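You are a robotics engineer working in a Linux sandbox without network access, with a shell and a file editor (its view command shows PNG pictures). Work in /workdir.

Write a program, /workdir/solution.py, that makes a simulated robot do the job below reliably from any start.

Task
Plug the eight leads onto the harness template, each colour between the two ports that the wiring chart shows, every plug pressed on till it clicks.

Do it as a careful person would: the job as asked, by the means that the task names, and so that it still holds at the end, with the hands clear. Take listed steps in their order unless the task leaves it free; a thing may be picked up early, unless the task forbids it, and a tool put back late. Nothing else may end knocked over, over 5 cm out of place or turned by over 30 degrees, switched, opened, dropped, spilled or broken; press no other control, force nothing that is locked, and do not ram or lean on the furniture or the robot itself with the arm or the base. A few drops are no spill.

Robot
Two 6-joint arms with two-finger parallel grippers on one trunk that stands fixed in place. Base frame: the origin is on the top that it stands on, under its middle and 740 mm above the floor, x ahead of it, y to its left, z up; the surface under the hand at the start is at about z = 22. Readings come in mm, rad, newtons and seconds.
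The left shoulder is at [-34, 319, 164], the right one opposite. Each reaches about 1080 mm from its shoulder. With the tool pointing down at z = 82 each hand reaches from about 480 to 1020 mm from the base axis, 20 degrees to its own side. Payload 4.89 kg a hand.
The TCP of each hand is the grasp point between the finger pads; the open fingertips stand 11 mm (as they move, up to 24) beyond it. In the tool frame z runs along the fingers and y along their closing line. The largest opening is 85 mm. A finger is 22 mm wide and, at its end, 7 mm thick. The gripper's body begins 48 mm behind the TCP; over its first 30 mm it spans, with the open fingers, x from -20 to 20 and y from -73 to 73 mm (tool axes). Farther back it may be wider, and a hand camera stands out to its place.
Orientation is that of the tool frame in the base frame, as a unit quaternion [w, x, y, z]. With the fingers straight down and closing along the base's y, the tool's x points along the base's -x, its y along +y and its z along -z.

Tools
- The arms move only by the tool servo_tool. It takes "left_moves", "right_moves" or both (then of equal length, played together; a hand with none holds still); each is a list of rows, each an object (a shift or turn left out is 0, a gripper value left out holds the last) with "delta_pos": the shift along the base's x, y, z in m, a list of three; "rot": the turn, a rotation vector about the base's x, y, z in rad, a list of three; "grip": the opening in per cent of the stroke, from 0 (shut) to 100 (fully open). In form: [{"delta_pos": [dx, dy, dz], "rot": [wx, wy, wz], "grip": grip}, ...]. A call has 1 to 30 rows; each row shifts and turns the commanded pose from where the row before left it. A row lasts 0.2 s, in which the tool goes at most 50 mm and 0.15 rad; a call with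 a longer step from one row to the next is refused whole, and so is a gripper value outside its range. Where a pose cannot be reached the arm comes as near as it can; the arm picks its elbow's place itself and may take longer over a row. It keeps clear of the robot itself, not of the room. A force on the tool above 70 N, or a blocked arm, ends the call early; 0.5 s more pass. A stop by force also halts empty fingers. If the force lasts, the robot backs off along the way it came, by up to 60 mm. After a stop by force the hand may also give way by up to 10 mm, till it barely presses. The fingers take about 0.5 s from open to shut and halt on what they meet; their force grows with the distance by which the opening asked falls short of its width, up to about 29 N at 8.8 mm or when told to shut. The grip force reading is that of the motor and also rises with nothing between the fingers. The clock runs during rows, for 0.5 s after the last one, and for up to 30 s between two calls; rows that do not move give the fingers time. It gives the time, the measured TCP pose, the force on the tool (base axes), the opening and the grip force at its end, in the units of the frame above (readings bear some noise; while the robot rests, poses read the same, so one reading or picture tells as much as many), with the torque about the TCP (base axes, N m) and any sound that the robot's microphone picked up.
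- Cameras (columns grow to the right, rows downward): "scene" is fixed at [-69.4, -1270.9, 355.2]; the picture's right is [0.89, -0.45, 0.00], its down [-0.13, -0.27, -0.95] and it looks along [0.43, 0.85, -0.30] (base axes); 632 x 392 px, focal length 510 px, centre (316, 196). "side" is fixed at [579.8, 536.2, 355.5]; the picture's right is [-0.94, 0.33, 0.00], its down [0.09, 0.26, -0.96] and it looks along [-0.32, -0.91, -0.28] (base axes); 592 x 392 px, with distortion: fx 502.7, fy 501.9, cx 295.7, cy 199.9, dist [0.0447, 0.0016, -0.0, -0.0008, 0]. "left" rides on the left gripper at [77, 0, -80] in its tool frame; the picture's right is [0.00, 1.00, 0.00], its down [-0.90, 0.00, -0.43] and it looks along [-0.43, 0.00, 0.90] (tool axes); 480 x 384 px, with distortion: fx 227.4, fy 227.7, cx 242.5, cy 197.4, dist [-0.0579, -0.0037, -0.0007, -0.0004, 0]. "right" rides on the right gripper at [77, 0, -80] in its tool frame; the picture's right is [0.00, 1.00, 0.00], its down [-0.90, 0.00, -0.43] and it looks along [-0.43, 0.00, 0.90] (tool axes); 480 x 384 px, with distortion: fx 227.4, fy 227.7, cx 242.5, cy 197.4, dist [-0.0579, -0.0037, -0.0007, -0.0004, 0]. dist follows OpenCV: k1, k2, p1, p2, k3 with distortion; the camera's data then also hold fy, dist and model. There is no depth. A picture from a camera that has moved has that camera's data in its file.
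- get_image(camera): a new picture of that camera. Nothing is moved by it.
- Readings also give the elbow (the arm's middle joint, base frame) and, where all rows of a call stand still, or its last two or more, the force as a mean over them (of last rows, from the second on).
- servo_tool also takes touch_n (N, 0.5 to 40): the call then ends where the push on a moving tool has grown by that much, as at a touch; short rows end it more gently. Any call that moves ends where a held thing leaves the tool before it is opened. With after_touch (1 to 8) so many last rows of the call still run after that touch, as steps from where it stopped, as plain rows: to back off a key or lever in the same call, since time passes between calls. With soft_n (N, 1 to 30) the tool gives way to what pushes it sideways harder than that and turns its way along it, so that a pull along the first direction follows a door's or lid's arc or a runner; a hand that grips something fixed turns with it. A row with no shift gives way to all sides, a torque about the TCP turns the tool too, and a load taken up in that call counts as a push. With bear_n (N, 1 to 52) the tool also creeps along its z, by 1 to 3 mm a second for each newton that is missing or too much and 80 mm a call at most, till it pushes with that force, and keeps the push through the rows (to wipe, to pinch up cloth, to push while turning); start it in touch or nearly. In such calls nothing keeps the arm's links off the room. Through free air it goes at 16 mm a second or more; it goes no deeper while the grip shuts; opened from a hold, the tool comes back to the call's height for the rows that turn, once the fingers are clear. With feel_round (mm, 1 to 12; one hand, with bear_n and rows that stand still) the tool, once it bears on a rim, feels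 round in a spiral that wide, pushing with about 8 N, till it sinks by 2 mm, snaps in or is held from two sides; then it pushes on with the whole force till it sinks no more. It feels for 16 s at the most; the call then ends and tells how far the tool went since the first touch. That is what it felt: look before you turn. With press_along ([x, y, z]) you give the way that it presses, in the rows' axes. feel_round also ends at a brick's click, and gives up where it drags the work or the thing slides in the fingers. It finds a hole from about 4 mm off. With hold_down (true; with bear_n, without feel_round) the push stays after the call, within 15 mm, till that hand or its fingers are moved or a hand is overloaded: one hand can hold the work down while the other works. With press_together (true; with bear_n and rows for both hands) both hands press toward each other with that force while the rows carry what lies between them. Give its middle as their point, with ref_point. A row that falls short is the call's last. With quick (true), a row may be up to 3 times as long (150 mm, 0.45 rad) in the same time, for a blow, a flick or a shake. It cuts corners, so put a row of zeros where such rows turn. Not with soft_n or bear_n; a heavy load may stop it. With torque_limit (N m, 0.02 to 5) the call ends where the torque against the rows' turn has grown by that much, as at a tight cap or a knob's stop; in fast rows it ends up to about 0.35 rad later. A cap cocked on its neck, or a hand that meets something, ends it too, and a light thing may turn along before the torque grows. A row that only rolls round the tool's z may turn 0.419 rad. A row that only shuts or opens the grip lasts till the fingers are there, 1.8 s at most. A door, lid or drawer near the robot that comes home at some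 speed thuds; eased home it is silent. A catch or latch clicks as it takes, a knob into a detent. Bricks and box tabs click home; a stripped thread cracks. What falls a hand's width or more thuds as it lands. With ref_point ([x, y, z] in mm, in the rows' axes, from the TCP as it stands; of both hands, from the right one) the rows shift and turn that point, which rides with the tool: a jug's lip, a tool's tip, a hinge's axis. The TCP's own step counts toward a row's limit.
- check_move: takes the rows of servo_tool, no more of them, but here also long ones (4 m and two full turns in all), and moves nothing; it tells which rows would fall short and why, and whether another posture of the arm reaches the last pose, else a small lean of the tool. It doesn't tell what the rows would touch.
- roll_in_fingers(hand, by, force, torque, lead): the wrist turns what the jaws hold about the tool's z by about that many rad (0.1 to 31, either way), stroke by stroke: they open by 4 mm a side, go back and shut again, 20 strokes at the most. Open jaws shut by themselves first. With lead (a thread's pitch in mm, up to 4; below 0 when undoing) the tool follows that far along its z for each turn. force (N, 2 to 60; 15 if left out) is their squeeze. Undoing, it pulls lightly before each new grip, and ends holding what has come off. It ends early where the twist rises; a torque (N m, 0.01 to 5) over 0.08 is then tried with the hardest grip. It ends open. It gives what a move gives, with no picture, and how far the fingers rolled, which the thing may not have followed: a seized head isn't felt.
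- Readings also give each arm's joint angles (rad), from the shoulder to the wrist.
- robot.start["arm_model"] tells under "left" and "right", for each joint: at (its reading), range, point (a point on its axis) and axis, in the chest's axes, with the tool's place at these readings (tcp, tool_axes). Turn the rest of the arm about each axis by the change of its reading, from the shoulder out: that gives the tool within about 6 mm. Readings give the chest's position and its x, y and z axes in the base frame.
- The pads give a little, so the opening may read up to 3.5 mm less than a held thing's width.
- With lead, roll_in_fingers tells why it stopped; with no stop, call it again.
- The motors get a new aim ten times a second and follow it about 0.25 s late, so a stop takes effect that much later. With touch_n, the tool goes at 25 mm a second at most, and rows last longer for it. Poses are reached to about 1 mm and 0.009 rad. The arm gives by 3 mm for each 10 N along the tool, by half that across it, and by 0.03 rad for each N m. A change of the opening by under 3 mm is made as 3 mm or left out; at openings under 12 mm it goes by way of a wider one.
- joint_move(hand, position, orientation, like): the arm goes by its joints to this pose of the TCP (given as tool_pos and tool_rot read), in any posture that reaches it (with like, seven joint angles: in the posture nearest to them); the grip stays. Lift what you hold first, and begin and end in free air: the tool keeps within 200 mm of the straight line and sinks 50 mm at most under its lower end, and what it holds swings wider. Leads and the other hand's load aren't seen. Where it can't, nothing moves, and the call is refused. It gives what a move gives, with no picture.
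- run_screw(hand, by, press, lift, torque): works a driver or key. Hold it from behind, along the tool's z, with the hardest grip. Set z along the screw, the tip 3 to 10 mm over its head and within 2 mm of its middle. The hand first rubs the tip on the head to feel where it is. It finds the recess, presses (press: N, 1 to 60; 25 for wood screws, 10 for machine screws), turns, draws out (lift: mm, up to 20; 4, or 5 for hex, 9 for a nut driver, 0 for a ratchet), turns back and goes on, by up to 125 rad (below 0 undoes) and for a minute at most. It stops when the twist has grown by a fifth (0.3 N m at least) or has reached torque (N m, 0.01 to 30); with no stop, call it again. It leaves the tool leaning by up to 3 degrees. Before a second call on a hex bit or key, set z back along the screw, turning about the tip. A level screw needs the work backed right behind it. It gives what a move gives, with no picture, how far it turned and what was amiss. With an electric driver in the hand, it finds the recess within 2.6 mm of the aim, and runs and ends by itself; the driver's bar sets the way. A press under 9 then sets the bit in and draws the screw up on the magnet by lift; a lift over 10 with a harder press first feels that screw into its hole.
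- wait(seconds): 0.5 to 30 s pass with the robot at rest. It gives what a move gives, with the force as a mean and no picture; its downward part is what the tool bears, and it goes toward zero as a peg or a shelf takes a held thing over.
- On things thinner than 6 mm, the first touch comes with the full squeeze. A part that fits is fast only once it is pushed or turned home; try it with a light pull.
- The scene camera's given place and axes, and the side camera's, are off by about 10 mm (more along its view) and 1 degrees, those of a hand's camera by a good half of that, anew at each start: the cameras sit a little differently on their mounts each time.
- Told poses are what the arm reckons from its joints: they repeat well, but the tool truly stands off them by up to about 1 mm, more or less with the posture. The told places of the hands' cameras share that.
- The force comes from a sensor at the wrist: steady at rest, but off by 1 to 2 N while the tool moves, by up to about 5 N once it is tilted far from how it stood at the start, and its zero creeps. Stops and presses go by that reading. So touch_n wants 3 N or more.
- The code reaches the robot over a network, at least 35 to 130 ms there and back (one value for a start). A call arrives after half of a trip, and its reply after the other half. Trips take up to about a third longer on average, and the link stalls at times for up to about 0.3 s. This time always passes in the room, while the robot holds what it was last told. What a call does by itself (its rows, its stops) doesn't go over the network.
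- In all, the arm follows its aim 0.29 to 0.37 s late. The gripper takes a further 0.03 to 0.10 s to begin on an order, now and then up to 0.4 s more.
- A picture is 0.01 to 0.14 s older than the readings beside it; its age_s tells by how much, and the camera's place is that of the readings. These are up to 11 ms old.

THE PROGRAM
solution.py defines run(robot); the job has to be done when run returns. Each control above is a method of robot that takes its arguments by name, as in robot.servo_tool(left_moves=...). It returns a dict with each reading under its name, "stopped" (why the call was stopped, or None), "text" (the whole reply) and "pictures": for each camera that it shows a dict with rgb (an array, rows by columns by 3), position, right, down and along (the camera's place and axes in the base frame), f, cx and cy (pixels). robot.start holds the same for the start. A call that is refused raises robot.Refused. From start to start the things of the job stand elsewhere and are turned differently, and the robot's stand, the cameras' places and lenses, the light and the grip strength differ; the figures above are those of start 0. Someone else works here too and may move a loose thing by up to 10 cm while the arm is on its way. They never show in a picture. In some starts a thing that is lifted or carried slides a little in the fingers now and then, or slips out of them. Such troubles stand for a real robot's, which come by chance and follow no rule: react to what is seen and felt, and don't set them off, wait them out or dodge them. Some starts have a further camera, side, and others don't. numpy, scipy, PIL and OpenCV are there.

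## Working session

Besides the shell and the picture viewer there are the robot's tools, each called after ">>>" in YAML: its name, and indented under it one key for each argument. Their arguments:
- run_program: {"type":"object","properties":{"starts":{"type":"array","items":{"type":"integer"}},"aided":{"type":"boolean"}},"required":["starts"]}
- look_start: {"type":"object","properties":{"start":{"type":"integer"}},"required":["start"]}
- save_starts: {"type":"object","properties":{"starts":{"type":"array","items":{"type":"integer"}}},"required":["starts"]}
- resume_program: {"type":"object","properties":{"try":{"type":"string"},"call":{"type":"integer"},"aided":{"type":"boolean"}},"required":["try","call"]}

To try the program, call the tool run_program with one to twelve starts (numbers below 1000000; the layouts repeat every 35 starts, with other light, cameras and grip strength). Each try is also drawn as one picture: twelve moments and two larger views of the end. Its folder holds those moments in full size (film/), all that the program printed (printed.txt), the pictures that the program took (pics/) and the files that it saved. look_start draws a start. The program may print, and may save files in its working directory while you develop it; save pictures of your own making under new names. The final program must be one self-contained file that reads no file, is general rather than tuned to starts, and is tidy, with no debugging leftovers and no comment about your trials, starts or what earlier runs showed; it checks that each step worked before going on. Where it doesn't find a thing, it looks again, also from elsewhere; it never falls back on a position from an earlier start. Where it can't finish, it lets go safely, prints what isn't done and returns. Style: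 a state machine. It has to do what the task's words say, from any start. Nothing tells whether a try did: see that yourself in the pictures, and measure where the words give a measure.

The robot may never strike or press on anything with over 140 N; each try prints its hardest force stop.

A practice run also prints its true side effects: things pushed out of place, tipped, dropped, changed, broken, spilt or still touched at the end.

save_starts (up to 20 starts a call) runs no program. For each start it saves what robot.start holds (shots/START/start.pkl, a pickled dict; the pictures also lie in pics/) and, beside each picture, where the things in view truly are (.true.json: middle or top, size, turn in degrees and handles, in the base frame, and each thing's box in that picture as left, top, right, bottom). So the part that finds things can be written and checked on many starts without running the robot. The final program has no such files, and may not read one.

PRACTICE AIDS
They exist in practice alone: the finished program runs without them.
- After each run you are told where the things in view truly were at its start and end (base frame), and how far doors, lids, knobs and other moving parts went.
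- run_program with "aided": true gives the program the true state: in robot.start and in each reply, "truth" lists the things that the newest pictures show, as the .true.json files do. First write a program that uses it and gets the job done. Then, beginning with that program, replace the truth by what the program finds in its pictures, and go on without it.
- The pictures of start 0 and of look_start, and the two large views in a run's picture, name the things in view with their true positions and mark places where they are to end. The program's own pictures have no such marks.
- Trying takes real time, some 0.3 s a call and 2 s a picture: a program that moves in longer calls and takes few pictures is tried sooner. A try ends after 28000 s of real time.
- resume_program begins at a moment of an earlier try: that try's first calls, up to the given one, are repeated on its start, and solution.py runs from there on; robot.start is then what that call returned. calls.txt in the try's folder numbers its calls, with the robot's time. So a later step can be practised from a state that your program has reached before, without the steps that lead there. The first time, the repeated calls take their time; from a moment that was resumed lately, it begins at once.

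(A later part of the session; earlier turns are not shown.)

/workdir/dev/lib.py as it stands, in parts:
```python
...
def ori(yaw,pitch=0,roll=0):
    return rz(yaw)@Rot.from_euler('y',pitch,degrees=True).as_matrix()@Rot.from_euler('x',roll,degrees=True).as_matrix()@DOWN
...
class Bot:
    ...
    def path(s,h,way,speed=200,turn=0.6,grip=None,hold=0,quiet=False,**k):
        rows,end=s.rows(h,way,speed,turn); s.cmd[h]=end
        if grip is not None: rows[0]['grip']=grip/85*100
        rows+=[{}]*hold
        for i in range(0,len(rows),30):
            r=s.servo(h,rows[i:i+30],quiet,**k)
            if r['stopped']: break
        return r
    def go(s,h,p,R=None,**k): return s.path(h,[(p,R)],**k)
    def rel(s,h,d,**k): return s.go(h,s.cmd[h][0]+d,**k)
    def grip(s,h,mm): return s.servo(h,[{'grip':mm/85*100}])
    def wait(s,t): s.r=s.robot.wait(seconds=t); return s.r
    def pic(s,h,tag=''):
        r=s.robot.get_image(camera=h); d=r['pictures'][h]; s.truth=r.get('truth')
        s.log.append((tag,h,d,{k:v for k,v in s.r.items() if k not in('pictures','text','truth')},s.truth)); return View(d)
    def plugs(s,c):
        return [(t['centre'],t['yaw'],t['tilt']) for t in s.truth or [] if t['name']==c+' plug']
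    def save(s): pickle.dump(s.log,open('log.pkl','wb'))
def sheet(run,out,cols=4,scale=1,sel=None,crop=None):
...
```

>>> resume_program:
  try: "005_start0"
  call: 35
  aided: true

```text
start 0: the program ran to its end; ended at 94 s after 52 calls; force stops 0; side effects: sh green lead b is still touched; picture: runs/007_start0/film.png
truly, at the start (base frame, mm): white lead middle [261.0, -113.0, 6.0]; white plug middle [176.0, -98.0, 10.0], turned 16.0 degrees; white plug middle [315.0, -176.0, 10.0], turned 96.0 degrees; yellow lead middle [265.0, -769.0, 5.0]; yellow plug middle [169.0, -780.0, 10.0], turned 44.0 degrees; yellow plug middle [362.0, -776.0, 8.0], turned -143.0 degrees; blue lead middle [318.0, -614.0, 5.0]; blue plug middle [177.0, -652.0, 10.0], turned 41.0 degrees; blue plug middle [426.0, -640.0, 7.0], turned 32.0 degrees; green lead middle [288.0, -701.0, 5.0]; green plug middle [177.0, -754.0, 10.0], turned 48.0 degrees; green plug middle [410.0, -705.0, 10.0], turned 156.0 degrees; purple lead middle [337.0, 58.0, 6.0]; purple plug middle [250.0, 38.0, 10.0], turned 53.0 degrees; purple plug middle [409.0, 9.0, 10.0], turned 107.0 degrees; orange lead middle [453.0, -645.0, 5.0]
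truly, at the end (base frame, mm): white lead middle [261.0, -113.0, 6.0]; white plug middle [176.0, -98.0, 10.0], turned 16.0 degrees; white plug middle [315.0, -176.0, 10.0], turned 96.0 degrees; yellow lead middle [265.0, -769.0, 5.0]; yellow plug middle [169.0, -780.0, 10.0], turned 43.0 degrees; yellow plug middle [362.0, -776.0, 8.0], turned -143.0 degrees; blue lead middle [315.0, -604.0, 5.0]; blue plug middle [182.0, -649.0, 10.0], turned 59.0 degrees; blue plug middle [424.0, -639.0, 8.0], turned 42.0 degrees; green lead middle [365.0, -326.0, 130.0]; green plug middle [351.0, -390.0, 32.0], turned 96.0 degrees; green plug middle [421.0, -315.0, 221.0], turned -179.0 degrees; purple lead middle [337.0, 58.0, 6.0]; purple plug middle [250.0, 38.0, 10.0], turned 53.0 degrees; purple plug middle [409.0, 9.0, 10.0], turned 107.0 degrees; orange lead middle [453.0, -645.0, 5.0]
pressed [([285.0, -699.0, 10.0], 27.0, 0), ([350.0, -502.0, 37.0], -110.0, 0)]
 66.6 right [349.7, -502.5, 55.1] cmd [ 349.7 -502.6   55.1] F [-0.3, -0.8, 0.2] M [0.15, 0.01, 0.04] op 15.8 28.4  
 67.8 right [349.7, -502.5, 55.1] cmd [ 349.7 -502.6   56.1] F [0.3, -0.9, -3.2] M [0.1, 0.01, 0.03] op 15.8 28.3  
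 69.1 right [349.6, -502.5, 55.2] cmd [ 349.7 -502.6   57.1] F [0.6, -1.1, -6.5] M [0.08, -0.02, 0.03] op 15.8 29.0  
 70.3 right [349.6, -502.4, 55.2] cmd [ 349.7 -502.6   58.1] F [0.7, -1.2, -10.2] M [0.05, -0.05, 0.02] op 15.8 29.1  
 71.6 right [349.6, -502.4, 55.2] cmd [ 349.7 -502.6   59.1] F [1.1, -1.3, -13.5] M [0.02, -0.04, 0.03] op 15.8 29.0  
 72.8 right [349.6, -502.4, 55.6] cmd [ 349.7 -502.6   60.1] F [1.3, -1.4, -15.7] M [0.02, -0.04, 0.03] op 15.8 28.8  
 74.1 right [349.7, -502.4, 56.5] cmd [ 349.7 -502.6   61.1] F [1.3, -1.3, -15.6] M [0.02, -0.03, 0.03] op 15.8 28.6  
 75.3 right [349.6, -502.4, 57.6] cmd [ 349.7 -502.6   62.1] F [0.9, -2.0, -15.9] M [0.11, -0.09, 0.01] op 15.8 28.6  
 76.6 right [349.6, -502.4, 58.0] cmd [ 349.7 -502.6   63.1] F [0.8, -2.0, -16.2] M [0.14, -0.11, 0.03] op 15.8 29.0  
 77.9 right [349.7, -502.6, 64.3] cmd [ 349.7 -502.6   64.1] F [-0.7, -0.8, -0.4] M [0.12, -0.11, 0.0] op 15.8 28.7  ['heard: pop']
 79.1 right [349.6, -502.3, 65.2] cmd [ 349.7 -502.6   65.1] F [-0.4, -1.1, -0.5] M [0.15, -0.07, 0.0] op 15.8 28.9  
 80.4 right [349.6, -502.2, 66.0] cmd [ 349.7 -502.6   66.1] F [-0.1, -1.0, -0.9] M [0.14, -0.02, 0.0] op 15.8 28.3  
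 81.6 right [349.6, -502.3, 67.1] cmd [ 349.7 -502.6   67.1] F [-0.1, -1.0, -0.4] M [0.13, -0.03, 0.0] op 15.8 29.4  
 82.9 right [349.9, -502.4, 67.8] cmd [ 349.7 -502.6   68.1] F [0.3, -0.1, -0.5] M [0.03, 0.04, 0.0] op 15.8 28.5  
 84.2 right [349.7, -502.5, 68.8] cmd [ 349.7 -502.6   69.1] F [0.0, 0.3, -0.5] M [-0.04, 0.01, 0.01] op 15.8 28.3  
    pulled [([285.0, -699.0, 10.0], 27.0, 0), ([350.0, -502.0, 51.0], -110.0, 0)]
 85.2 right [349.6, -502.3, 129.2] cmd [ 349.7 -502.6  129.1] F [-0.4, -0.4, -0.9] M [0.07, -0.06, 0.0] op 15.8 29.1  
 88.7 right [420.2, -330.6, 229.8] cmd [ 420. -330.  230.] F [-0.6, -0.8, -1.4] M [0.14, -0.02, 0.0] op 15.8 28.8  
    shown [([351.0, -390.0, 32.0], 96.0, 89), ([421.0, -315.0, 221.0], -179.0, 60)]
 92.2 left [420.6, -58.4, 267.6] cmd [420.16 -58.93 267.34] F [-0.4, 1.2, -0.3] M [-0.2, -0.05, 0.07] op 85.1 0.0  
 93.7 left [420.5, -198.9, 216.9] cmd [ 420.16 -198.93  217.34] F [-0.1, 1.2, -0.3] M [-0.19, 0.01, 0.03] op 85.1 0.0
```

```bash
cd /workdir; cut -c1-420 runs/007_start0/printed.txt | head -50; cd dev;  python3 -c "
from lib import *
sheet('../runs/007_start0','b.png',3,1.3,sel=lambda i,t,h:h!='scene' or t=='shown')"
```

```text
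 28.2 right [349.6, -500.1, 74.4] cmd [ 349.77 -500.5    75.  ] F [-0.1, -0.9, -0.5] M [0.14, -0.02, 0.02] op 15.8 28.9  
    over [([285.0, -699.0, 10.0], 27.0, 0), ([350.0, -499.0, 56.0], -111.0, 0)]
 29.5 right [349.9, -500.4, 66.1] cmd [ 349.77 -500.5    66.  ] F [-0.7, -1.2, -0.7] M [0.19, -0.11, 0.02] op 15.8 28.8  
 39.0 right [349.7, -502.0, 60.4] cmd [ 349.7 -502.    60.4] F [-1.0, -0.4, 0.2] M [0.07, -0.01, 0.0] op 15.8 28.8 stopped in row 3 (right hand): it sank and bears again, or is held from two sides; the commanded pose is now the measured one ['the right tool went since the first touch: [-0.1, -1.8, -2.7]', 'stopped in row 3 (right hand): it sank and bears again, or is held from two sides; the commanded pose is now the
    felt [([285.0, -699.0, 10.0], 27.0, 0), ([350.0, -501.0, 42.0], -111.0, 2)]
 40.4 right [349.7, -502.0, 60.4] cmd [ 349.7 -502.    60.4] F [-0.5, -0.2, -0.3] M [0.03, -0.02, 0.01] op 15.8 29.0  
 41.8 right [349.9, -501.9, 60.4] cmd [ 351.2 -502.    60.4] F [-4.7, -2.0, 0.4] M [0.0, 0.14, 0.02] op 15.8 28.3  
 43.3 right [349.5, -502.0, 60.5] cmd [ 348.2 -502.    60.4] F [4.0, 1.5, -0.5] M [0.05, -0.11, 0.01] op 15.8 28.4  
 44.7 right [349.6, -501.8, 60.5] cmd [ 349.7 -500.5   60.4] F [1.0, -4.7, -1.1] M [-0.05, -0.1, 0.0] op 15.8 28.7  
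 46.2 right [349.7, -502.1, 60.5] cmd [ 349.7 -503.5   60.4] F [-1.1, 3.4, 1.1] M [0.14, 0.05, 0.02] op 15.8 29.0  
 47.6 right [349.7, -502.0, 60.5] cmd [ 349.7 -502.    60.4] F [-0.2, -0.1, 0.3] M [0.1, 0.03, 0.02] op 15.8 28.2  
 48.9 right [349.7, -502.0, 60.5] cmd [ 349.7 -502.    59.4] F [-0.7, 0.2, 2.9] M [0.11, 0.05, 0.02] op 15.8 28.6  
 50.1 right [349.7, -502.0, 60.5] cmd [ 349.7 -502.    58.4] F [-1.4, 0.6, 6.0] M [0.14, 0.07, 0.03] op 15.8 29.0  
 51.4 right [349.7, -502.0, 60.5] cmd [ 349.7 -502.    57.4] F [-2.2, 1.3, 9.0] M [0.17, 0.09, 0.03] op 15.8 28.5  
 52.7 right [349.7, -502.0, 60.5] cmd [ 349.7 -502.    56.4] F [-3.0, 1.8, 12.0] M [0.19, 0.1, 0.03] op 15.8 29.1  
 53.9 right [349.7, -502.1, 60.4] cmd [ 349.7 -502.    55.4] F [-3.6, 2.1, 14.6] M [0.24, 0.11, 0.03] op 15.8 29.0  
 55.2 right [349.8, -502.1, 60.0] cmd [ 349.7 -502.    54.4] F [-4.2, 2.4, 16.9] M [0.27, 0.13, 0.04] op 15.8 29.2  
 56.4 right [349.7, -502.2, 59.7] cmd [ 349.7 -502.    53.4] F [-4.7, 3.2, 19.6] M [0.24, 0.15, 0.03] op 15.8 28.9  
 57.7 right [349.7, -502.2, 59.6] cmd [ 349.7 -502.    52.4] F [-5.0, 3.5, 20.4] M [0.24, 0.15, 0.04] op 15.8 28.6  
 58.9 right [349.7, -502.2, 59.2] cmd [ 349.7 -502.    51.4] F [-5.7, 3.7, 22.6] M [0.26, 0.1, 0.04] op 15.8 29.1  
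 60.2 right [349.6, -502.4, 55.8] cmd [ 349.7 -502.    50.4] F [-4.4, 2.0, 17.0] M [0.18, 0.01, 0.05] op 15.8 28.4  ['heard: snap']
 61.4 right [349.6, -502.4, 55.8] cmd [ 349.7 -502.    49.4] F [-4.3, 2.5, 18.4] M [0.21, 0.02, 0.06] op 15.8 28.7  
 62.7 right [349.6, -502.4, 55.7] cmd [ 349.7 -502.    48.4] F [-5.1, 3.0, 21.3] M [0.26, 0.02, 0.05] op 15.8 29.2  
 64.0 right [349.6, -502.4, 55.6] cmd [ 349.7 -502.    47.4] F [-5.8, 3.4, 23.6] M [0.28, 0.04, 0.05] op 15.8 29.1  
 65.2 right [349.7, -502.6, 55.1] cmd [ 349.7 -502.    46.4] F [-6.1, 3.1, 25.7] M [0.31, 0.11, 0.06] op 15.8 28.4  
    pressed [([285.0, -699.0, 10.0], 27.0, 0), ([350.0, -502.0, 37.0], -110.0, 0)]
 66.6 right [349.7, -502.5, 55.1] cmd [ 349.7 -502.6   55.1] F [-0.3, -0.8, 0.2] M [0.15, 0.01, 0.04] op 15.8 28.4  
 67.8 right [349.7, -502.5, 55.1] cmd [ 349.7 -502.6   56.1] F [0.3, -0.9, -3.2] M [0.1, 0.01, 0.03] op 15.8 28.3  
 69.1 right [349.6, -502.5, 55.2] cmd [ 349.7 -502.6   57.1] F [0.6, -1.1, -6.5] M [0.08, -0.02, 0.03] op 15.8 29.0  
 70.3 right [349.6, -502.4, 55.2] cmd [ 349.7 -502.6   58.1] F [0.7, -1.2, -10.2] M [0.05, -0.05, 0.02] op 15.8 29.1  
 71.6 right [349.6, -502.4, 55.2] cmd [ 349.7 -502.6   59.1] F [1.1, -1.3, -13.5] M [0.02, -0.04, 0.03] op 15.8 29.0  
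 72.8 right [349.6, -502.4, 55.6] cmd [ 349.7 -502.6   60.1] F [1.3, -1.4, -15.7] M [0.02, -0.04, 0.03] op 15.8 28.8  
 74.1 right [349.7, -502.4, 56.5] cmd [ 349.7 -502.6   61.1] F [1.3, -1.3, -15.6] M [0.02, -0.03, 0.03] op 15.8 28.6  
 75.3 right [349.6, -502.4, 57.6] cmd [ 349.7 -502.6   62.1] F [0.9, -2.0, -15.9] M [0.11, -0.09, 0.01] op 15.8 28.6  
 76.6 right [349.6, -502.4, 58.0] cmd [ 349.7 -502.6   63.1] F [0.8, -2.0, -16.2] M [0.14, -0.11, 0.03] op 15.8 29.0  
 77.9 right [349.7, -502.6, 64.3] cmd [ 349.7 -502.6   64.1] F [-0.7, -0.8, -0.4] M [0.12, -0.11, 0.0] op 15.8 28.7  ['heard: pop']
 79.1 right [349.6, -502.3, 65.2] cmd [ 349.7 -502.6   65.1] F [-0.4, -1.1, -0.5] M [0.15, -0.07, 0.0] op 15.8 28.9  
 80.4 right [349.6, -502.2, 66.0] cmd [ 349.7 -502.6   66.1] F [-0.1, -1.0, -0.9] M [0.14, -0.02, 0.0] op 15.8 28.3  
 81.6 right [349.6, -502.3, 67.1] cmd [ 349.7 -502.6   67.1] F [-0.1, -1.0, -0.4] M [0.13, -0.03, 0.0] op 15.8 29.4  
 82.9 right [349.9, -502.4, 67.8] cmd [ 349.7 -502.6   68.1] F [0.3, -0.1, -0.5] M [0.03, 0.04, 0.0] op 15.8 28.5  
 84.2 right [349.7, -502.5, 68.8] cmd [ 349.7 -502.6   69.1] F [0.0, 0.3, -0.5] M [-0.04, 0.01, 0.01] op 15.8 28.3  
    pulled [([285.0, -699.0, 10.0], 27.0, 0), ([350.0, -502.0, 51.0], -110.0, 0)]
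 85.2 right [349.6, -502.3, 129.2] cmd [ 349.7 -502.6  129.1] F [-0.4, -0.4, -0.9] M [0.07, -0.06, 0.0] op 15.8 29.1  
 88.7 right [420.2, -330.6, 229.8] cmd [ 420. -330.  230.] F [-0.6, -0.8, -1.4] M [0.14, -0.02, 0.0] op 15.8 28.8  
    shown [([351.0, -390.0, 32.0], 96.0, 89), ([421.0, -315.0, 221.0], -179.0, 60)]
 92.2 left [420.6, -58.4, 267.6] cmd [420.16 -58.93 267.34] F [-0.4, 1.2, -0.3] M [-0.2, -0.05, 0.07] op 85.1 0.0  
 93.7 left [420.5, -198.9, 216.9] cmd [ 420.16 -198.93  217.34] F [-0.1, 1.2, -0.3] M [-0.19, 0.01, 0.03] op 85.1 0.0  
```

View /workdir/dev/b.png

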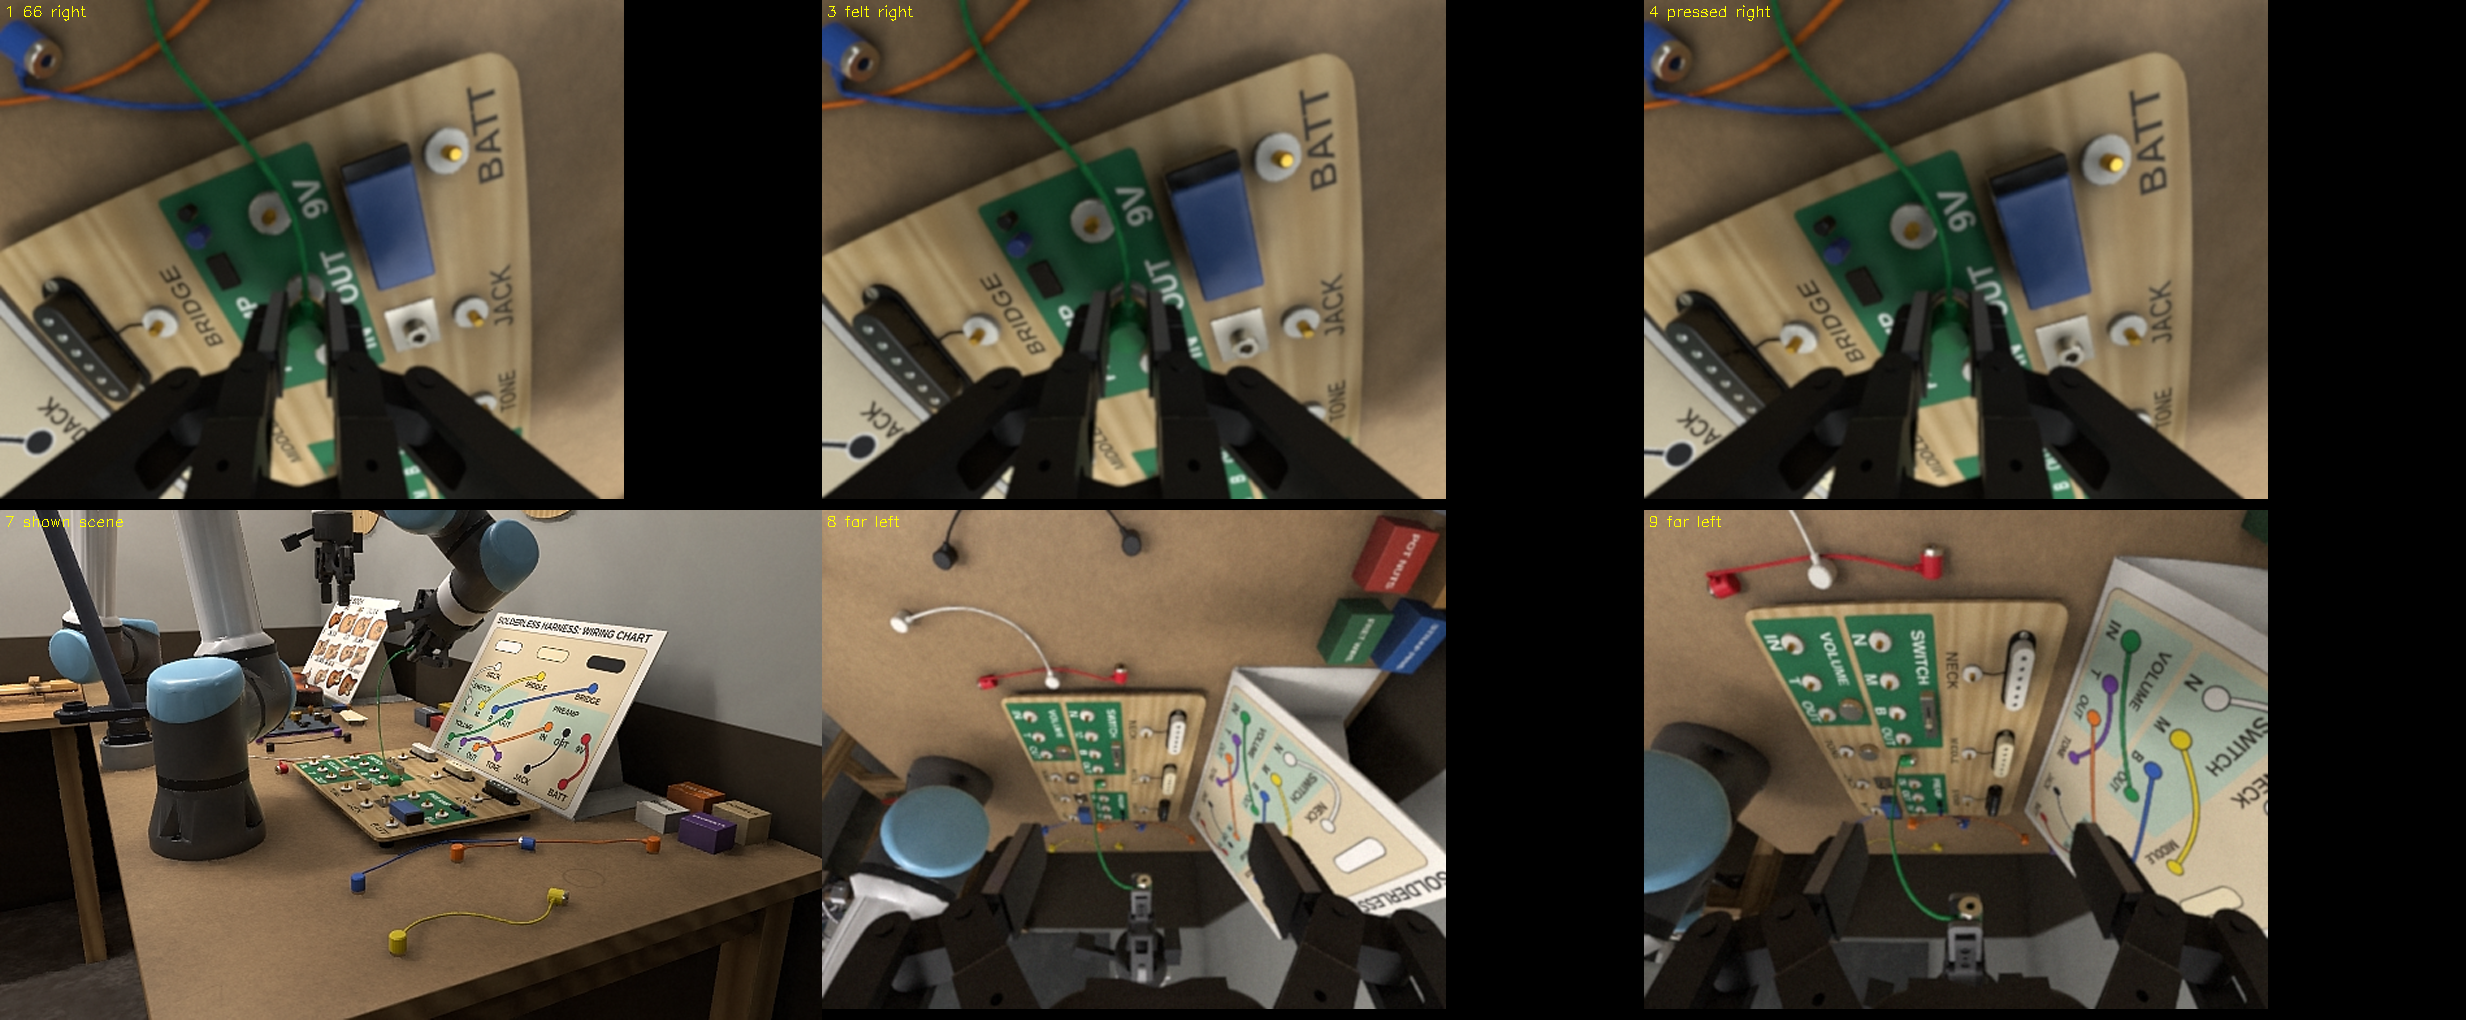

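```bash
cd /workdir; cat > solution.py <<'E'
import sys; sys.path.insert(0,'/workdir/dev')
from lib import *
def run(robot):
    B=Bot(robot); h='right'
    def look(tag,c):
        B.pic(h,tag); print('   ',tag,B.plugs(c))
    for col,c,top,spot in (('yellow',(362,-776),127,(400,-790)),('blue',(426,-640),-58,(380,-660))):
        t=np.array([np.cos(np.radians(top)),np.sin(np.radians(top)),0]); yaw=(top-180+180)%360-180
        R=ori(yaw,-20); tip=np.array([*c,4.8])+t*2.5; p=tip-R[:,2]*23.5
        B.go(h,p+[0,0,70],R,grip=36,hold=2); look('above',col)
        B.go(h,p+[0,0,10]); B.go(h,p,speed=20,touch_n=4); look('down',col)
        B.grip(h,0); look('gripped',col)
        B.rel(h,[0,0,40]); look('lifted',col)
        if col=='blue': 
            B.go(h,B.cmd[h][0]+[0,0,30],ori(90,0)); y=90
        else: y=-53
        R2=ori(y,60); 
        q=np.array([*spot,14.])-R2[:,2]*23.5
        B.go(h,q+[0,0,40],R2); look('turned',col); B.pic('scene','turned')
        B.go(h,q+[0,0,8]); B.go(h,q+[0,0,-8],speed=15,touch_n=4); look('set',col)
        B.grip(h,40); look('open',col)
        B.rel(h,[0,0,60]); look('away',col); B.go(h,B.cmd[h][0]+[0,0,50],ori(0))
    B.save()
E
```

```text
(no output)
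```

>>> run_program:
  starts: [0]
  aided: true

```text
start 0: the program ran to its end; ended at 40 s after 41 calls; force stops 0; side effects: none; picture: runs/008_start0/film.png
truly, at the start (base frame, mm): white lead middle [261.0, -113.0, 6.0]; white plug middle [176.0, -98.0, 10.0], turned 16.0 degrees; white plug middle [315.0, -176.0, 10.0], turned 96.0 degrees; yellow lead middle [265.0, -769.0, 5.0]; yellow plug middle [169.0, -780.0, 10.0], turned 44.0 degrees; yellow plug middle [362.0, -776.0, 8.0], turned -143.0 degrees; blue lead middle [318.0, -614.0, 5.0]; blue plug middle [177.0, -652.0, 10.0], turned 41.0 degrees; blue plug middle [426.0, -640.0, 7.0], turned 32.0 degrees; green lead middle [288.0, -701.0, 5.0]; green plug middle [177.0, -754.0, 10.0], turned 48.0 degrees; green plug middle [410.0, -705.0, 10.0], turned 156.0 degrees; purple lead middle [337.0, 58.0, 6.0]; purple plug middle [250.0, 38.0, 10.0], turned 53.0 degrees; purple plug middle [409.0, 9.0, 10.0], turned 107.0 degrees; orange lead middle [453.0, -645.0, 5.0]
truly, at the end (base frame, mm): white lead middle [261.0, -113.0, 6.0]; white plug middle [176.0, -98.0, 10.0], turned 16.0 degrees; white plug middle [315.0, -176.0, 10.0], turned 96.0 degrees; yellow lead middle [282.0, -770.0, 5.0]; yellow plug middle [173.0, -780.0, 10.0], turned 26.0 degrees; yellow plug middle [389.0, -768.0, 8.0], turned -149.0 degrees; blue lead middle [308.0, -621.0, 7.0]; blue plug middle [181.0, -652.0, 10.0], turned 58.0 degrees; blue plug middle [384.0, -674.0, 8.0], turned -19.0 degrees; green lead middle [288.0, -701.0, 5.0]; green plug middle [177.0, -754.0, 10.0], turned 48.0 degrees; green plug middle [410.0, -705.0, 10.0], turned 156.0 degrees; purple lead middle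 [337.0, 58.0, 6.0]; purple plug middle [250.0, 38.0, 10.0], turned 53.0 degrees; purple plug middle [409.0, 9.0, 10.0], turned 107.0 degrees; orange lead middle [453.0, -645.0, 5.0]
-805.6, 139.3] cmd [ 411.4 -806.   138.3] F [-0.2, -0.5, -0.4] M [0.08, -0.02, 0.0] op 40.3 0.0  
 22.6 right [431.6, -649.4, 96.9] cmd [ 431.58 -648.94   96.88] F [-0.5, -1.6, -1.5] M [0.27, -0.05, -0.03] op 36.3 0.0  
    above [([177.0, -652.0, 10.0], 41.0, 0), ([426.0, -640.0, 7.0], 32.0, 91)]
 23.7 right [431.1, -649.3, 37.2] cmd [ 431.58 -648.94   36.88] F [-0.7, -0.4, -1.3] M [0.09, -0.06, 0.0] op 36.3 0.0  
 25.0 right [431.1, -649.0, 27.7] cmd [ 431.58 -648.94   26.88] F [-0.1, -0.4, -0.3] M [0.04, 0.01, 0.02] op 36.3 0.1  
    down [([177.0, -652.0, 10.0], 41.0, 0), ([426.0, -640.0, 7.0], 32.0, 91)]
 26.1 right [431.4, -649.8, 28.9] cmd [ 431.58 -648.94   26.88] F [-0.7, -2.1, 3.6] M [0.16, 0.1, 0.05] op 16.5 29.3  
    gripped [([177.0, -652.0, 10.0], 43.0, 0), ([427.0, -638.0, 7.0], 34.0, 89)]
 27.0 right [431.3, -648.3, 67.5] cmd [ 431.58 -648.94   66.88] F [0.1, -0.4, -1.8] M [0.12, 0.07, 0.01] op 16.5 28.9  
    lifted [([177.0, -652.0, 10.0], 43.0, 0), ([427.0, -637.0, 46.0], 34.0, 89)]
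 28.9 right [430.8, -649.5, 97.6] cmd [ 431.58 -648.94   96.88] F [0.1, -0.2, -1.1] M [0.03, 0.03, -0.01] op 16.5 28.5  
 31.4 right [380.1, -639.7, 65.9] cmd [ 380.   -639.65   65.75] F [-0.8, 1.3, -2.6] M [-0.38, -0.06, 0.09] op 16.5 28.2  
    turned [([181.0, -652.0, 10.0], 49.0, 0), ([382.0, -659.0, 50.0], -25.0, 10)]
 32.3 right [379.3, -640.8, 39.9] cmd [ 380.   -639.65   33.75] F [-3.2, -1.5, 15.9] M [1.06, -0.21, 0.28] op 16.5 29.2  
 33.0 right [379.7, -640.2, 37.3] cmd [ 379.7 -640.2   37.3] F [-2.0, 1.0, 1.7] M [-0.07, -0.14, 0.18] op 16.5 29.1 stopped in row 1 (right hand): the force on the tool changed by as much as was asked; the commanded pose now lies on the row's line, as far along as the tool got ["stopped in row 1 (right hand): the force on the tool changed by as much as was asked; the commanded pose now lies on the row's line, as far along as the tool got"]
    set [([181.0, -652.0, 10.0], 58.0, 0), ([382.0, -659.0, 20.0], -25.0, 10)]
 34.8 right [379.6, -639.9, 36.0] cmd [ 379.7 -640.2   37.3] F [-1.4, 1.1, -2.3] M [-0.35, -0.08, 0.14] op 39.9 0.0  
    open [([181.0, -652.0, 10.0], 58.0, 0), ([384.0, -674.0, 8.0], -19.0, 90)]
 36.1 right [379.6, -640.1, 95.7] cmd [ 379.7 -640.2   97.3] F [-1.4, 0.8, -2.4] M [-0.34, -0.07, 0.13] op 39.9 0.1  
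    away [([181.0, -652.0, 10.0], 58.0, 0), ([384.0, -674.0, 8.0], -19.0, 90)]
 40.0 right [380.0, -639.7, 145.9] cmd [ 379.7 -640.2  147.3] F [-0.1, -0.4, -1.2] M [0.05, 0.0, -0.01] op 39.9 0.1
```

```bash
cd /workdir; cut -c1-170 runs/008_start0/printed.txt | head -70; cd dev;  python3 -c "
from lib import *
sheet('../runs/008_start0','b.png',4,2,sel=lambda i,t,h:h!='scene',crop=(150,330,120,360))"
```

```text
 2.9 right [355.3, -767.3, 96.7] cmd [ 355.66 -767.58   96.88] F [-0.6, 0.3, -0.5] M [-0.03, -0.1, 0.02] op 36.0 0.2  
    above [([169.0, -780.0, 10.0], 44.0, 0), ([362.0, -776.0, 8.0], -143.0, 90)]
 4.0 right [355.4, -767.2, 36.7] cmd [ 355.66 -767.58   36.88] F [-0.7, -0.8, 0.3] M [0.14, -0.1, 0.07] op 36.0 0.2  
 5.2 right [355.2, -767.1, 27.4] cmd [ 355.66 -767.58   26.88] F [0.0, 0.2, 1.0] M [0.0, 0.03, 0.0] op 36.0 0.1  
    down [([169.0, -780.0, 10.0], 44.0, 0), ([362.0, -775.0, 8.0], -142.0, 90)]
 6.3 right [355.2, -767.1, 27.5] cmd [ 355.66 -767.58   26.88] F [0.1, 0.1, 1.4] M [0.0, 0.02, 0.0] op 21.4 28.7  
    gripped [([169.0, -780.0, 10.0], 44.0, 0), ([362.0, -776.0, 7.0], -142.0, 91)]
 7.2 right [355.3, -767.2, 67.4] cmd [ 355.66 -767.58   66.88] F [-0.8, 0.3, -0.3] M [-0.02, -0.12, 0.01] op 21.4 29.1  
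    lifted [([169.0, -780.0, 10.0], 44.0, 0), ([362.0, -776.0, 47.0], -143.0, 91)]
 10.3 right [412.0, -805.0, 66.4] cmd [ 412.25 -806.25   65.75] F [-1.3, -0.5, -3.2] M [0.26, 0.17, -0.09] op 15.5 28.7  
    turned [([173.0, -780.0, 10.0], 26.0, 0), ([397.0, -788.0, 49.0], 178.0, 9)]
 11.3 right [411.7, -805.6, 33.5] cmd [ 412.25 -806.25   33.75] F [-0.3, -1.0, -2.5] M [0.24, 0.17, -0.03] op 15.5 28.6  
 12.7 right [411.4, -806.0, 28.3] cmd [ 411.4 -806.    28.3] F [0.7, -1.2, -2.8] M [0.35, 0.3, 0.04] op 15.5 28.3 stopped in row 4 (right hand): the force on the tool cha
    set [([173.0, -780.0, 10.0], 26.0, 0), ([396.0, -788.0, 11.0], -180.0, 9)]
 13.8 right [411.4, -806.0, 28.2] cmd [ 411.4 -806.    28.3] F [0.4, -0.9, -3.3] M [0.34, 0.3, 0.05] op 40.3 0.0  
    open [([173.0, -780.0, 10.0], 26.0, 0), ([389.0, -768.0, 8.0], -149.0, 90)]
 14.9 right [411.3, -805.7, 88.4] cmd [ 411.4 -806.    88.3] F [-0.1, -0.4, -3.3] M [0.3, 0.27, 0.01] op 40.3 0.1  
    away [([173.0, -780.0, 10.0], 26.0, 0), ([389.0, -768.0, 8.0], -149.0, 90)]
 18.0 right [411.5, -805.6, 139.3] cmd [ 411.4 -806.   138.3] F [-0.2, -0.5, -0.4] M [0.08, -0.02, 0.0] op 40.3 0.0  
 22.6 right [431.6, -649.4, 96.9] cmd [ 431.58 -648.94   96.88] F [-0.5, -1.6, -1.5] M [0.27, -0.05, -0.03] op 36.3 0.0  
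    above [([177.0, -652.0, 10.0], 41.0, 0), ([426.0, -640.0, 7.0], 32.0, 91)]
 23.7 right [431.1, -649.3, 37.2] cmd [ 431.58 -648.94   36.88] F [-0.7, -0.4, -1.3] M [0.09, -0.06, 0.0] op 36.3 0.0  
 25.0 right [431.1, -649.0, 27.7] cmd [ 431.58 -648.94   26.88] F [-0.1, -0.4, -0.3] M [0.04, 0.01, 0.02] op 36.3 0.1  
    down [([177.0, -652.0, 10.0], 41.0, 0), ([426.0, -640.0, 7.0], 32.0, 91)]
 26.1 right [431.4, -649.8, 28.9] cmd [ 431.58 -648.94   26.88] F [-0.7, -2.1, 3.6] M [0.16, 0.1, 0.05] op 16.5 29.3  
    gripped [([177.0, -652.0, 10.0], 43.0, 0), ([427.0, -638.0, 7.0], 34.0, 89)]
 27.0 right [431.3, -648.3, 67.5] cmd [ 431.58 -648.94   66.88] F [0.1, -0.4, -1.8] M [0.12, 0.07, 0.01] op 16.5 28.9  
    lifted [([177.0, -652.0, 10.0], 43.0, 0), ([427.0, -637.0, 46.0], 34.0, 89)]
 28.9 right [430.8, -649.5, 97.6] cmd [ 431.58 -648.94   96.88] F [0.1, -0.2, -1.1] M [0.03, 0.03, -0.01] op 16.5 28.5  
 31.4 right [380.1, -639.7, 65.9] cmd [ 380.   -639.65   65.75] F [-0.8, 1.3, -2.6] M [-0.38, -0.06, 0.09] op 16.5 28.2  
    turned [([181.0, -652.0, 10.0], 49.0, 0), ([382.0, -659.0, 50.0], -25.0, 10)]
 32.3 right [379.3, -640.8, 39.9] cmd [ 380.   -639.65   33.75] F [-3.2, -1.5, 15.9] M [1.06, -0.21, 0.28] op 16.5 29.2  
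 33.0 right [379.7, -640.2, 37.3] cmd [ 379.7 -640.2   37.3] F [-2.0, 1.0, 1.7] M [-0.07, -0.14, 0.18] op 16.5 29.1 stopped in row 1 (right hand): the force on the tool c
    set [([181.0, -652.0, 10.0], 58.0, 0), ([382.0, -659.0, 20.0], -25.0, 10)]
 34.8 right [379.6, -639.9, 36.0] cmd [ 379.7 -640.2   37.3] F [-1.4, 1.1, -2.3] M [-0.35, -0.08, 0.14] op 39.9 0.0  
    open [([181.0, -652.0, 10.0], 58.0, 0), ([384.0, -674.0, 8.0], -19.0, 90)]
 36.1 right [379.6, -640.1, 95.7] cmd [ 379.7 -640.2   97.3] F [-1.4, 0.8, -2.4] M [-0.34, -0.07, 0.13] op 39.9 0.1  
    away [([181.0, -652.0, 10.0], 58.0, 0), ([384.0, -674.0, 8.0], -19.0, 90)]
 40.0 right [380.0, -639.7, 145.9] cmd [ 379.7 -640.2  147.3] F [-0.1, -0.4, -1.2] M [0.05, 0.0, -0.01] op 39.9 0.1  
```

View /workdir/dev/b.png

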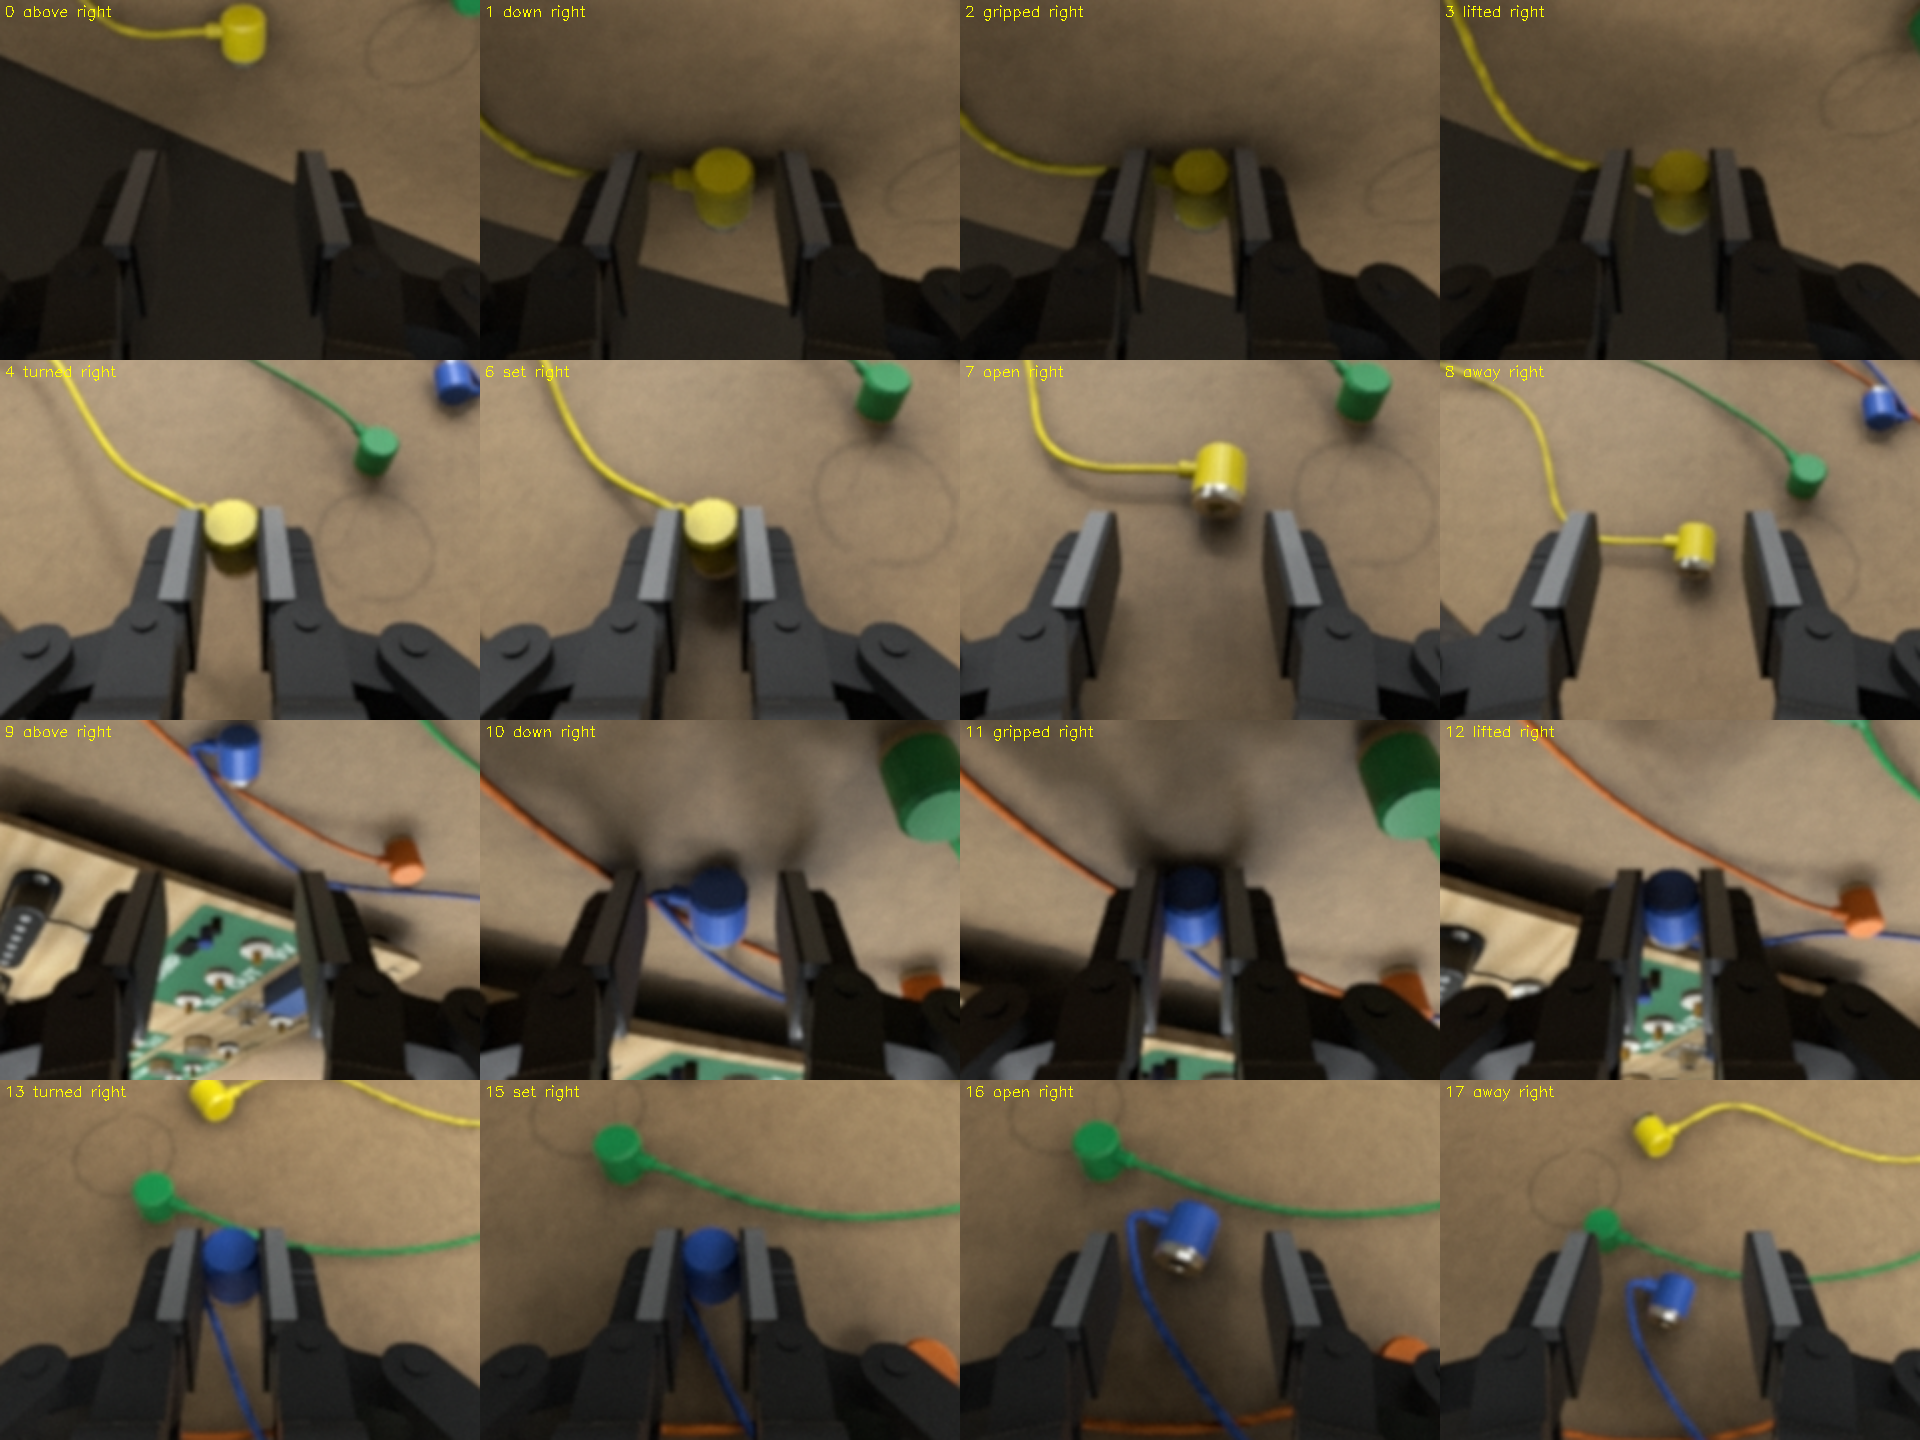

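```bash
cd /workdir; cat > solution.py <<'E'
import sys; sys.path.insert(0,'/workdir/dev')
from lib import *
def run(robot):
    B=Bot(robot); h='right'
    def look(tag,c):
        B.pic(h,tag); print('   ',tag,B.plugs(c))
    for col,c,sy,L,spot in (('yellow',(169,-780),44,215,(280,-790)),('blue',(177,-652),41,290,(200,-690))):
        s=np.array([np.cos(np.radians(sy)),np.sin(np.radians(sy)),0])
        R=ori(sy-180); p=np.array([*c,29.])-3*s
        B.go(h,p+[0,0,70],R,grip=28,hold=2,quiet=True)
        B.go(h,p,quiet=True); B.grip(h,0)
        B.path(h,[(p+[0,0,60],R),(p+[80,0,L+60],R)],quiet=True); look('up',col)
        B.go(h,[spot[0]+40,spot[1],L+90],ori(-90),quiet=True)
        B.go(h,[spot[0]+40,spot[1],L+90],ori(0),quiet=True); look('t0',col)
        for i in range(3):
            B.wait(3); look('wait',col)
        B.pic('scene','hang')
        B.go(h,[spot[0]+40,spot[1],L+25],quiet=True); look('touch',col)
        for a in (15,30,45,60,70):
            B.go(h,[spot[0]+40+L*np.sin(np.radians(a))*.97,spot[1],29+L*np.cos(np.radians(a))],speed=80,quiet=True); B.pic('scene',f'a{a}'); print('   ',a,B.plugs(col))
        B.go(h,[B.cmd[h][0][0]-10,spot[1],29.5],speed=80); B.grip(h,30); B.rel(h,[0,0,60]); B.pic('scene','end'); print('   ',B.plugs(col))
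    B.save()
E
```

```text
(no output)
```

>>> run_program:
  starts: [0]
  aided: true

```text
start 0: the program ran to its end; ended at 79 s after 62 calls; force stops 0; side effects: none; picture: runs/009_start0/film.png
truly, at the start (base frame, mm): white lead middle [261.0, -113.0, 6.0]; white plug middle [176.0, -98.0, 10.0], turned 16.0 degrees; white plug middle [315.0, -176.0, 10.0], turned 96.0 degrees; yellow lead middle [265.0, -769.0, 5.0]; yellow plug middle [169.0, -780.0, 10.0], turned 44.0 degrees; yellow plug middle [362.0, -776.0, 8.0], turned -143.0 degrees; blue lead middle [318.0, -614.0, 5.0]; blue plug middle [177.0, -652.0, 10.0], turned 41.0 degrees; blue plug middle [426.0, -640.0, 7.0], turned 32.0 degrees; green lead middle [288.0, -701.0, 5.0]; green plug middle [177.0, -754.0, 10.0], turned 48.0 degrees; green plug middle [410.0, -705.0, 10.0], turned 156.0 degrees; purple lead middle [337.0, 58.0, 6.0]; purple plug middle [250.0, 38.0, 10.0], turned 53.0 degrees; purple plug middle [409.0, 9.0, 10.0], turned 107.0 degrees; orange lead middle [453.0, -645.0, 5.0]
truly, at the end (base frame, mm): white lead middle [261.0, -113.0, 6.0]; white plug middle [176.0, -98.0, 10.0], turned 16.0 degrees; white plug middle [315.0, -176.0, 10.0], turned 96.0 degrees; yellow lead middle [399.0, -772.0, 5.0]; yellow plug middle [504.0, -791.0, 11.0], turned -174.0 degrees; yellow plug middle [315.0, -782.0, 8.0], turned 66.0 degrees; blue lead middle [361.0, -667.0, 23.0]; blue plug middle [493.0, -689.0, 11.0], turned 179.0 degrees; blue plug middle [269.0, -680.0, 10.0], turned -120.0 degrees; green lead middle [288.0, -701.0, 5.0]; green plug middle [177.0, -754.0, 10.0], turned 48.0 degrees; green plug middle [410.0, -705.0, 10.0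], turned 156.0 degrees; purple lead middle [337.0, 58.0, 6.0]; purple plug middle [250.0, 38.0, 10.0], turned 53.0 degrees; purple plug middle [409.0, 9.0, 10.0], turned 107.0 degrees; orange lead middle [453.0, -646.0, 5.0]
), ([281.0, -782.0, 76.0], 75.0, 82)]
    wait [([318.0, -789.0, 285.0], 180.0, 0), ([281.0, -782.0, 76.0], 75.0, 82)]
    touch [([317.0, -789.0, 220.0], 180.0, 0), ([278.0, -787.0, 12.0], 90.0, 82)]
    15 [([372.0, -789.0, 217.0], 180.0, 0), ([298.0, -787.0, 13.0], 41.0, 77)]
    30 [([422.0, -789.0, 195.0], 180.0, 0), ([302.0, -785.0, 14.0], 38.0, 68)]
    45 [([465.0, -789.0, 161.0], 180.0, 0), ([313.0, -786.0, 10.0], 34.0, 88)]
    60 [([498.0, -789.0, 117.0], 180.0, 0), ([317.0, -784.0, 9.0], 33.0, 90)]
    70 [([513.0, -789.0, 84.0], 180.0, 0), ([318.0, -783.0, 8.0], 33.0, 90)]
 35.9 right [505.8, -789.4, 28.8] cmd [ 505.97 -790.     29.5 ] F [-0.6, -0.9, 0.0] M [0.14, -0.09, 0.02] op 15.8 28.7  
 36.9 right [505.8, -789.5, 28.8] cmd [ 505.97 -790.     29.5 ] F [-0.7, -1.0, 0.1] M [0.15, -0.08, 0.02] op 30.0 0.2  
 38.0 right [506.1, -789.5, 88.7] cmd [ 505.97 -790.     89.5 ] F [-0.4, -0.5, -0.6] M [0.08, -0.06, 0.0] op 30.0 0.0  
    [([504.0, -791.0, 11.0], -174.0, 9), ([315.0, -782.0, 8.0], 66.0, 90)]
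 45.4 right [174.1, -652.5, 28.8] cmd [ 174.74 -653.97   29.  ] F [-0.1, -0.5, -0.8] M [0.07, -0.02, 0.03] op 15.8 28.6  
    up [([257.0, -650.0, 360.0], 41.0, 0), ([368.0, -635.0, 113.0], 94.0, 156)]
    t0 [([237.0, -689.0, 360.0], 179.0, 0), ([213.0, -665.0, 97.0], -133.0, 166)]
    wait [([237.0, -689.0, 361.0], 179.0, 0), ([204.0, -674.0, 98.0], -130.0, 163)]
    wait [([237.0, -689.0, 361.0], 179.0, 0), ([204.0, -674.0, 98.0], -130.0, 163)]
    wait [([237.0, -689.0, 361.0], 179.0, 0), ([204.0, -674.0, 98.0], -130.0, 163)]
    touch [([237.0, -689.0, 296.0], 179.0, 0), ([200.0, -679.0, 32.0], -130.0, 162)]
    15 [([310.0, -689.0, 290.0], 179.0, 0), ([236.0, -678.0, 31.0], -126.0, 156)]
    30 [([378.0, -689.0, 261.0], 179.0, 0), ([273.0, -679.0, 13.0], -119.0, 160)]
    45 [([436.0, -689.0, 214.0], 179.0, 0), ([269.0, -680.0, 10.0], -120.0, 180)]
    60 [([481.0, -689.0, 155.0], 179.0, 0), ([269.0, -680.0, 10.0], -120.0, 180)]
    70 [([502.0, -689.0, 109.0], 179.0, 0), ([269.0, -680.0, 10.0], -120.0, 180)]
 76.3 right [495.2, -689.0, 28.7] cmd [ 494.34 -690.     29.5 ] F [-0.8, -0.3, 1.0] M [0.15, -0.06, 0.02] op 15.8 28.8  
 77.7 right [495.2, -689.0, 28.7] cmd [ 494.34 -690.     29.5 ] F [-0.6, -0.9, -0.1] M [0.14, -0.09, 0.03] op 30.0 0.1  
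 78.8 right [495.1, -689.1, 89.0] cmd [ 494.34 -690.     89.5 ] F [-0.1, -0.9, -0.9] M [0.13, -0.01, 0.0] op 30.0 0.1  
    [([493.0, -689.0, 11.0], 179.0, 7), ([269.0, -680.0, 10.0], -120.0, 180)]
```

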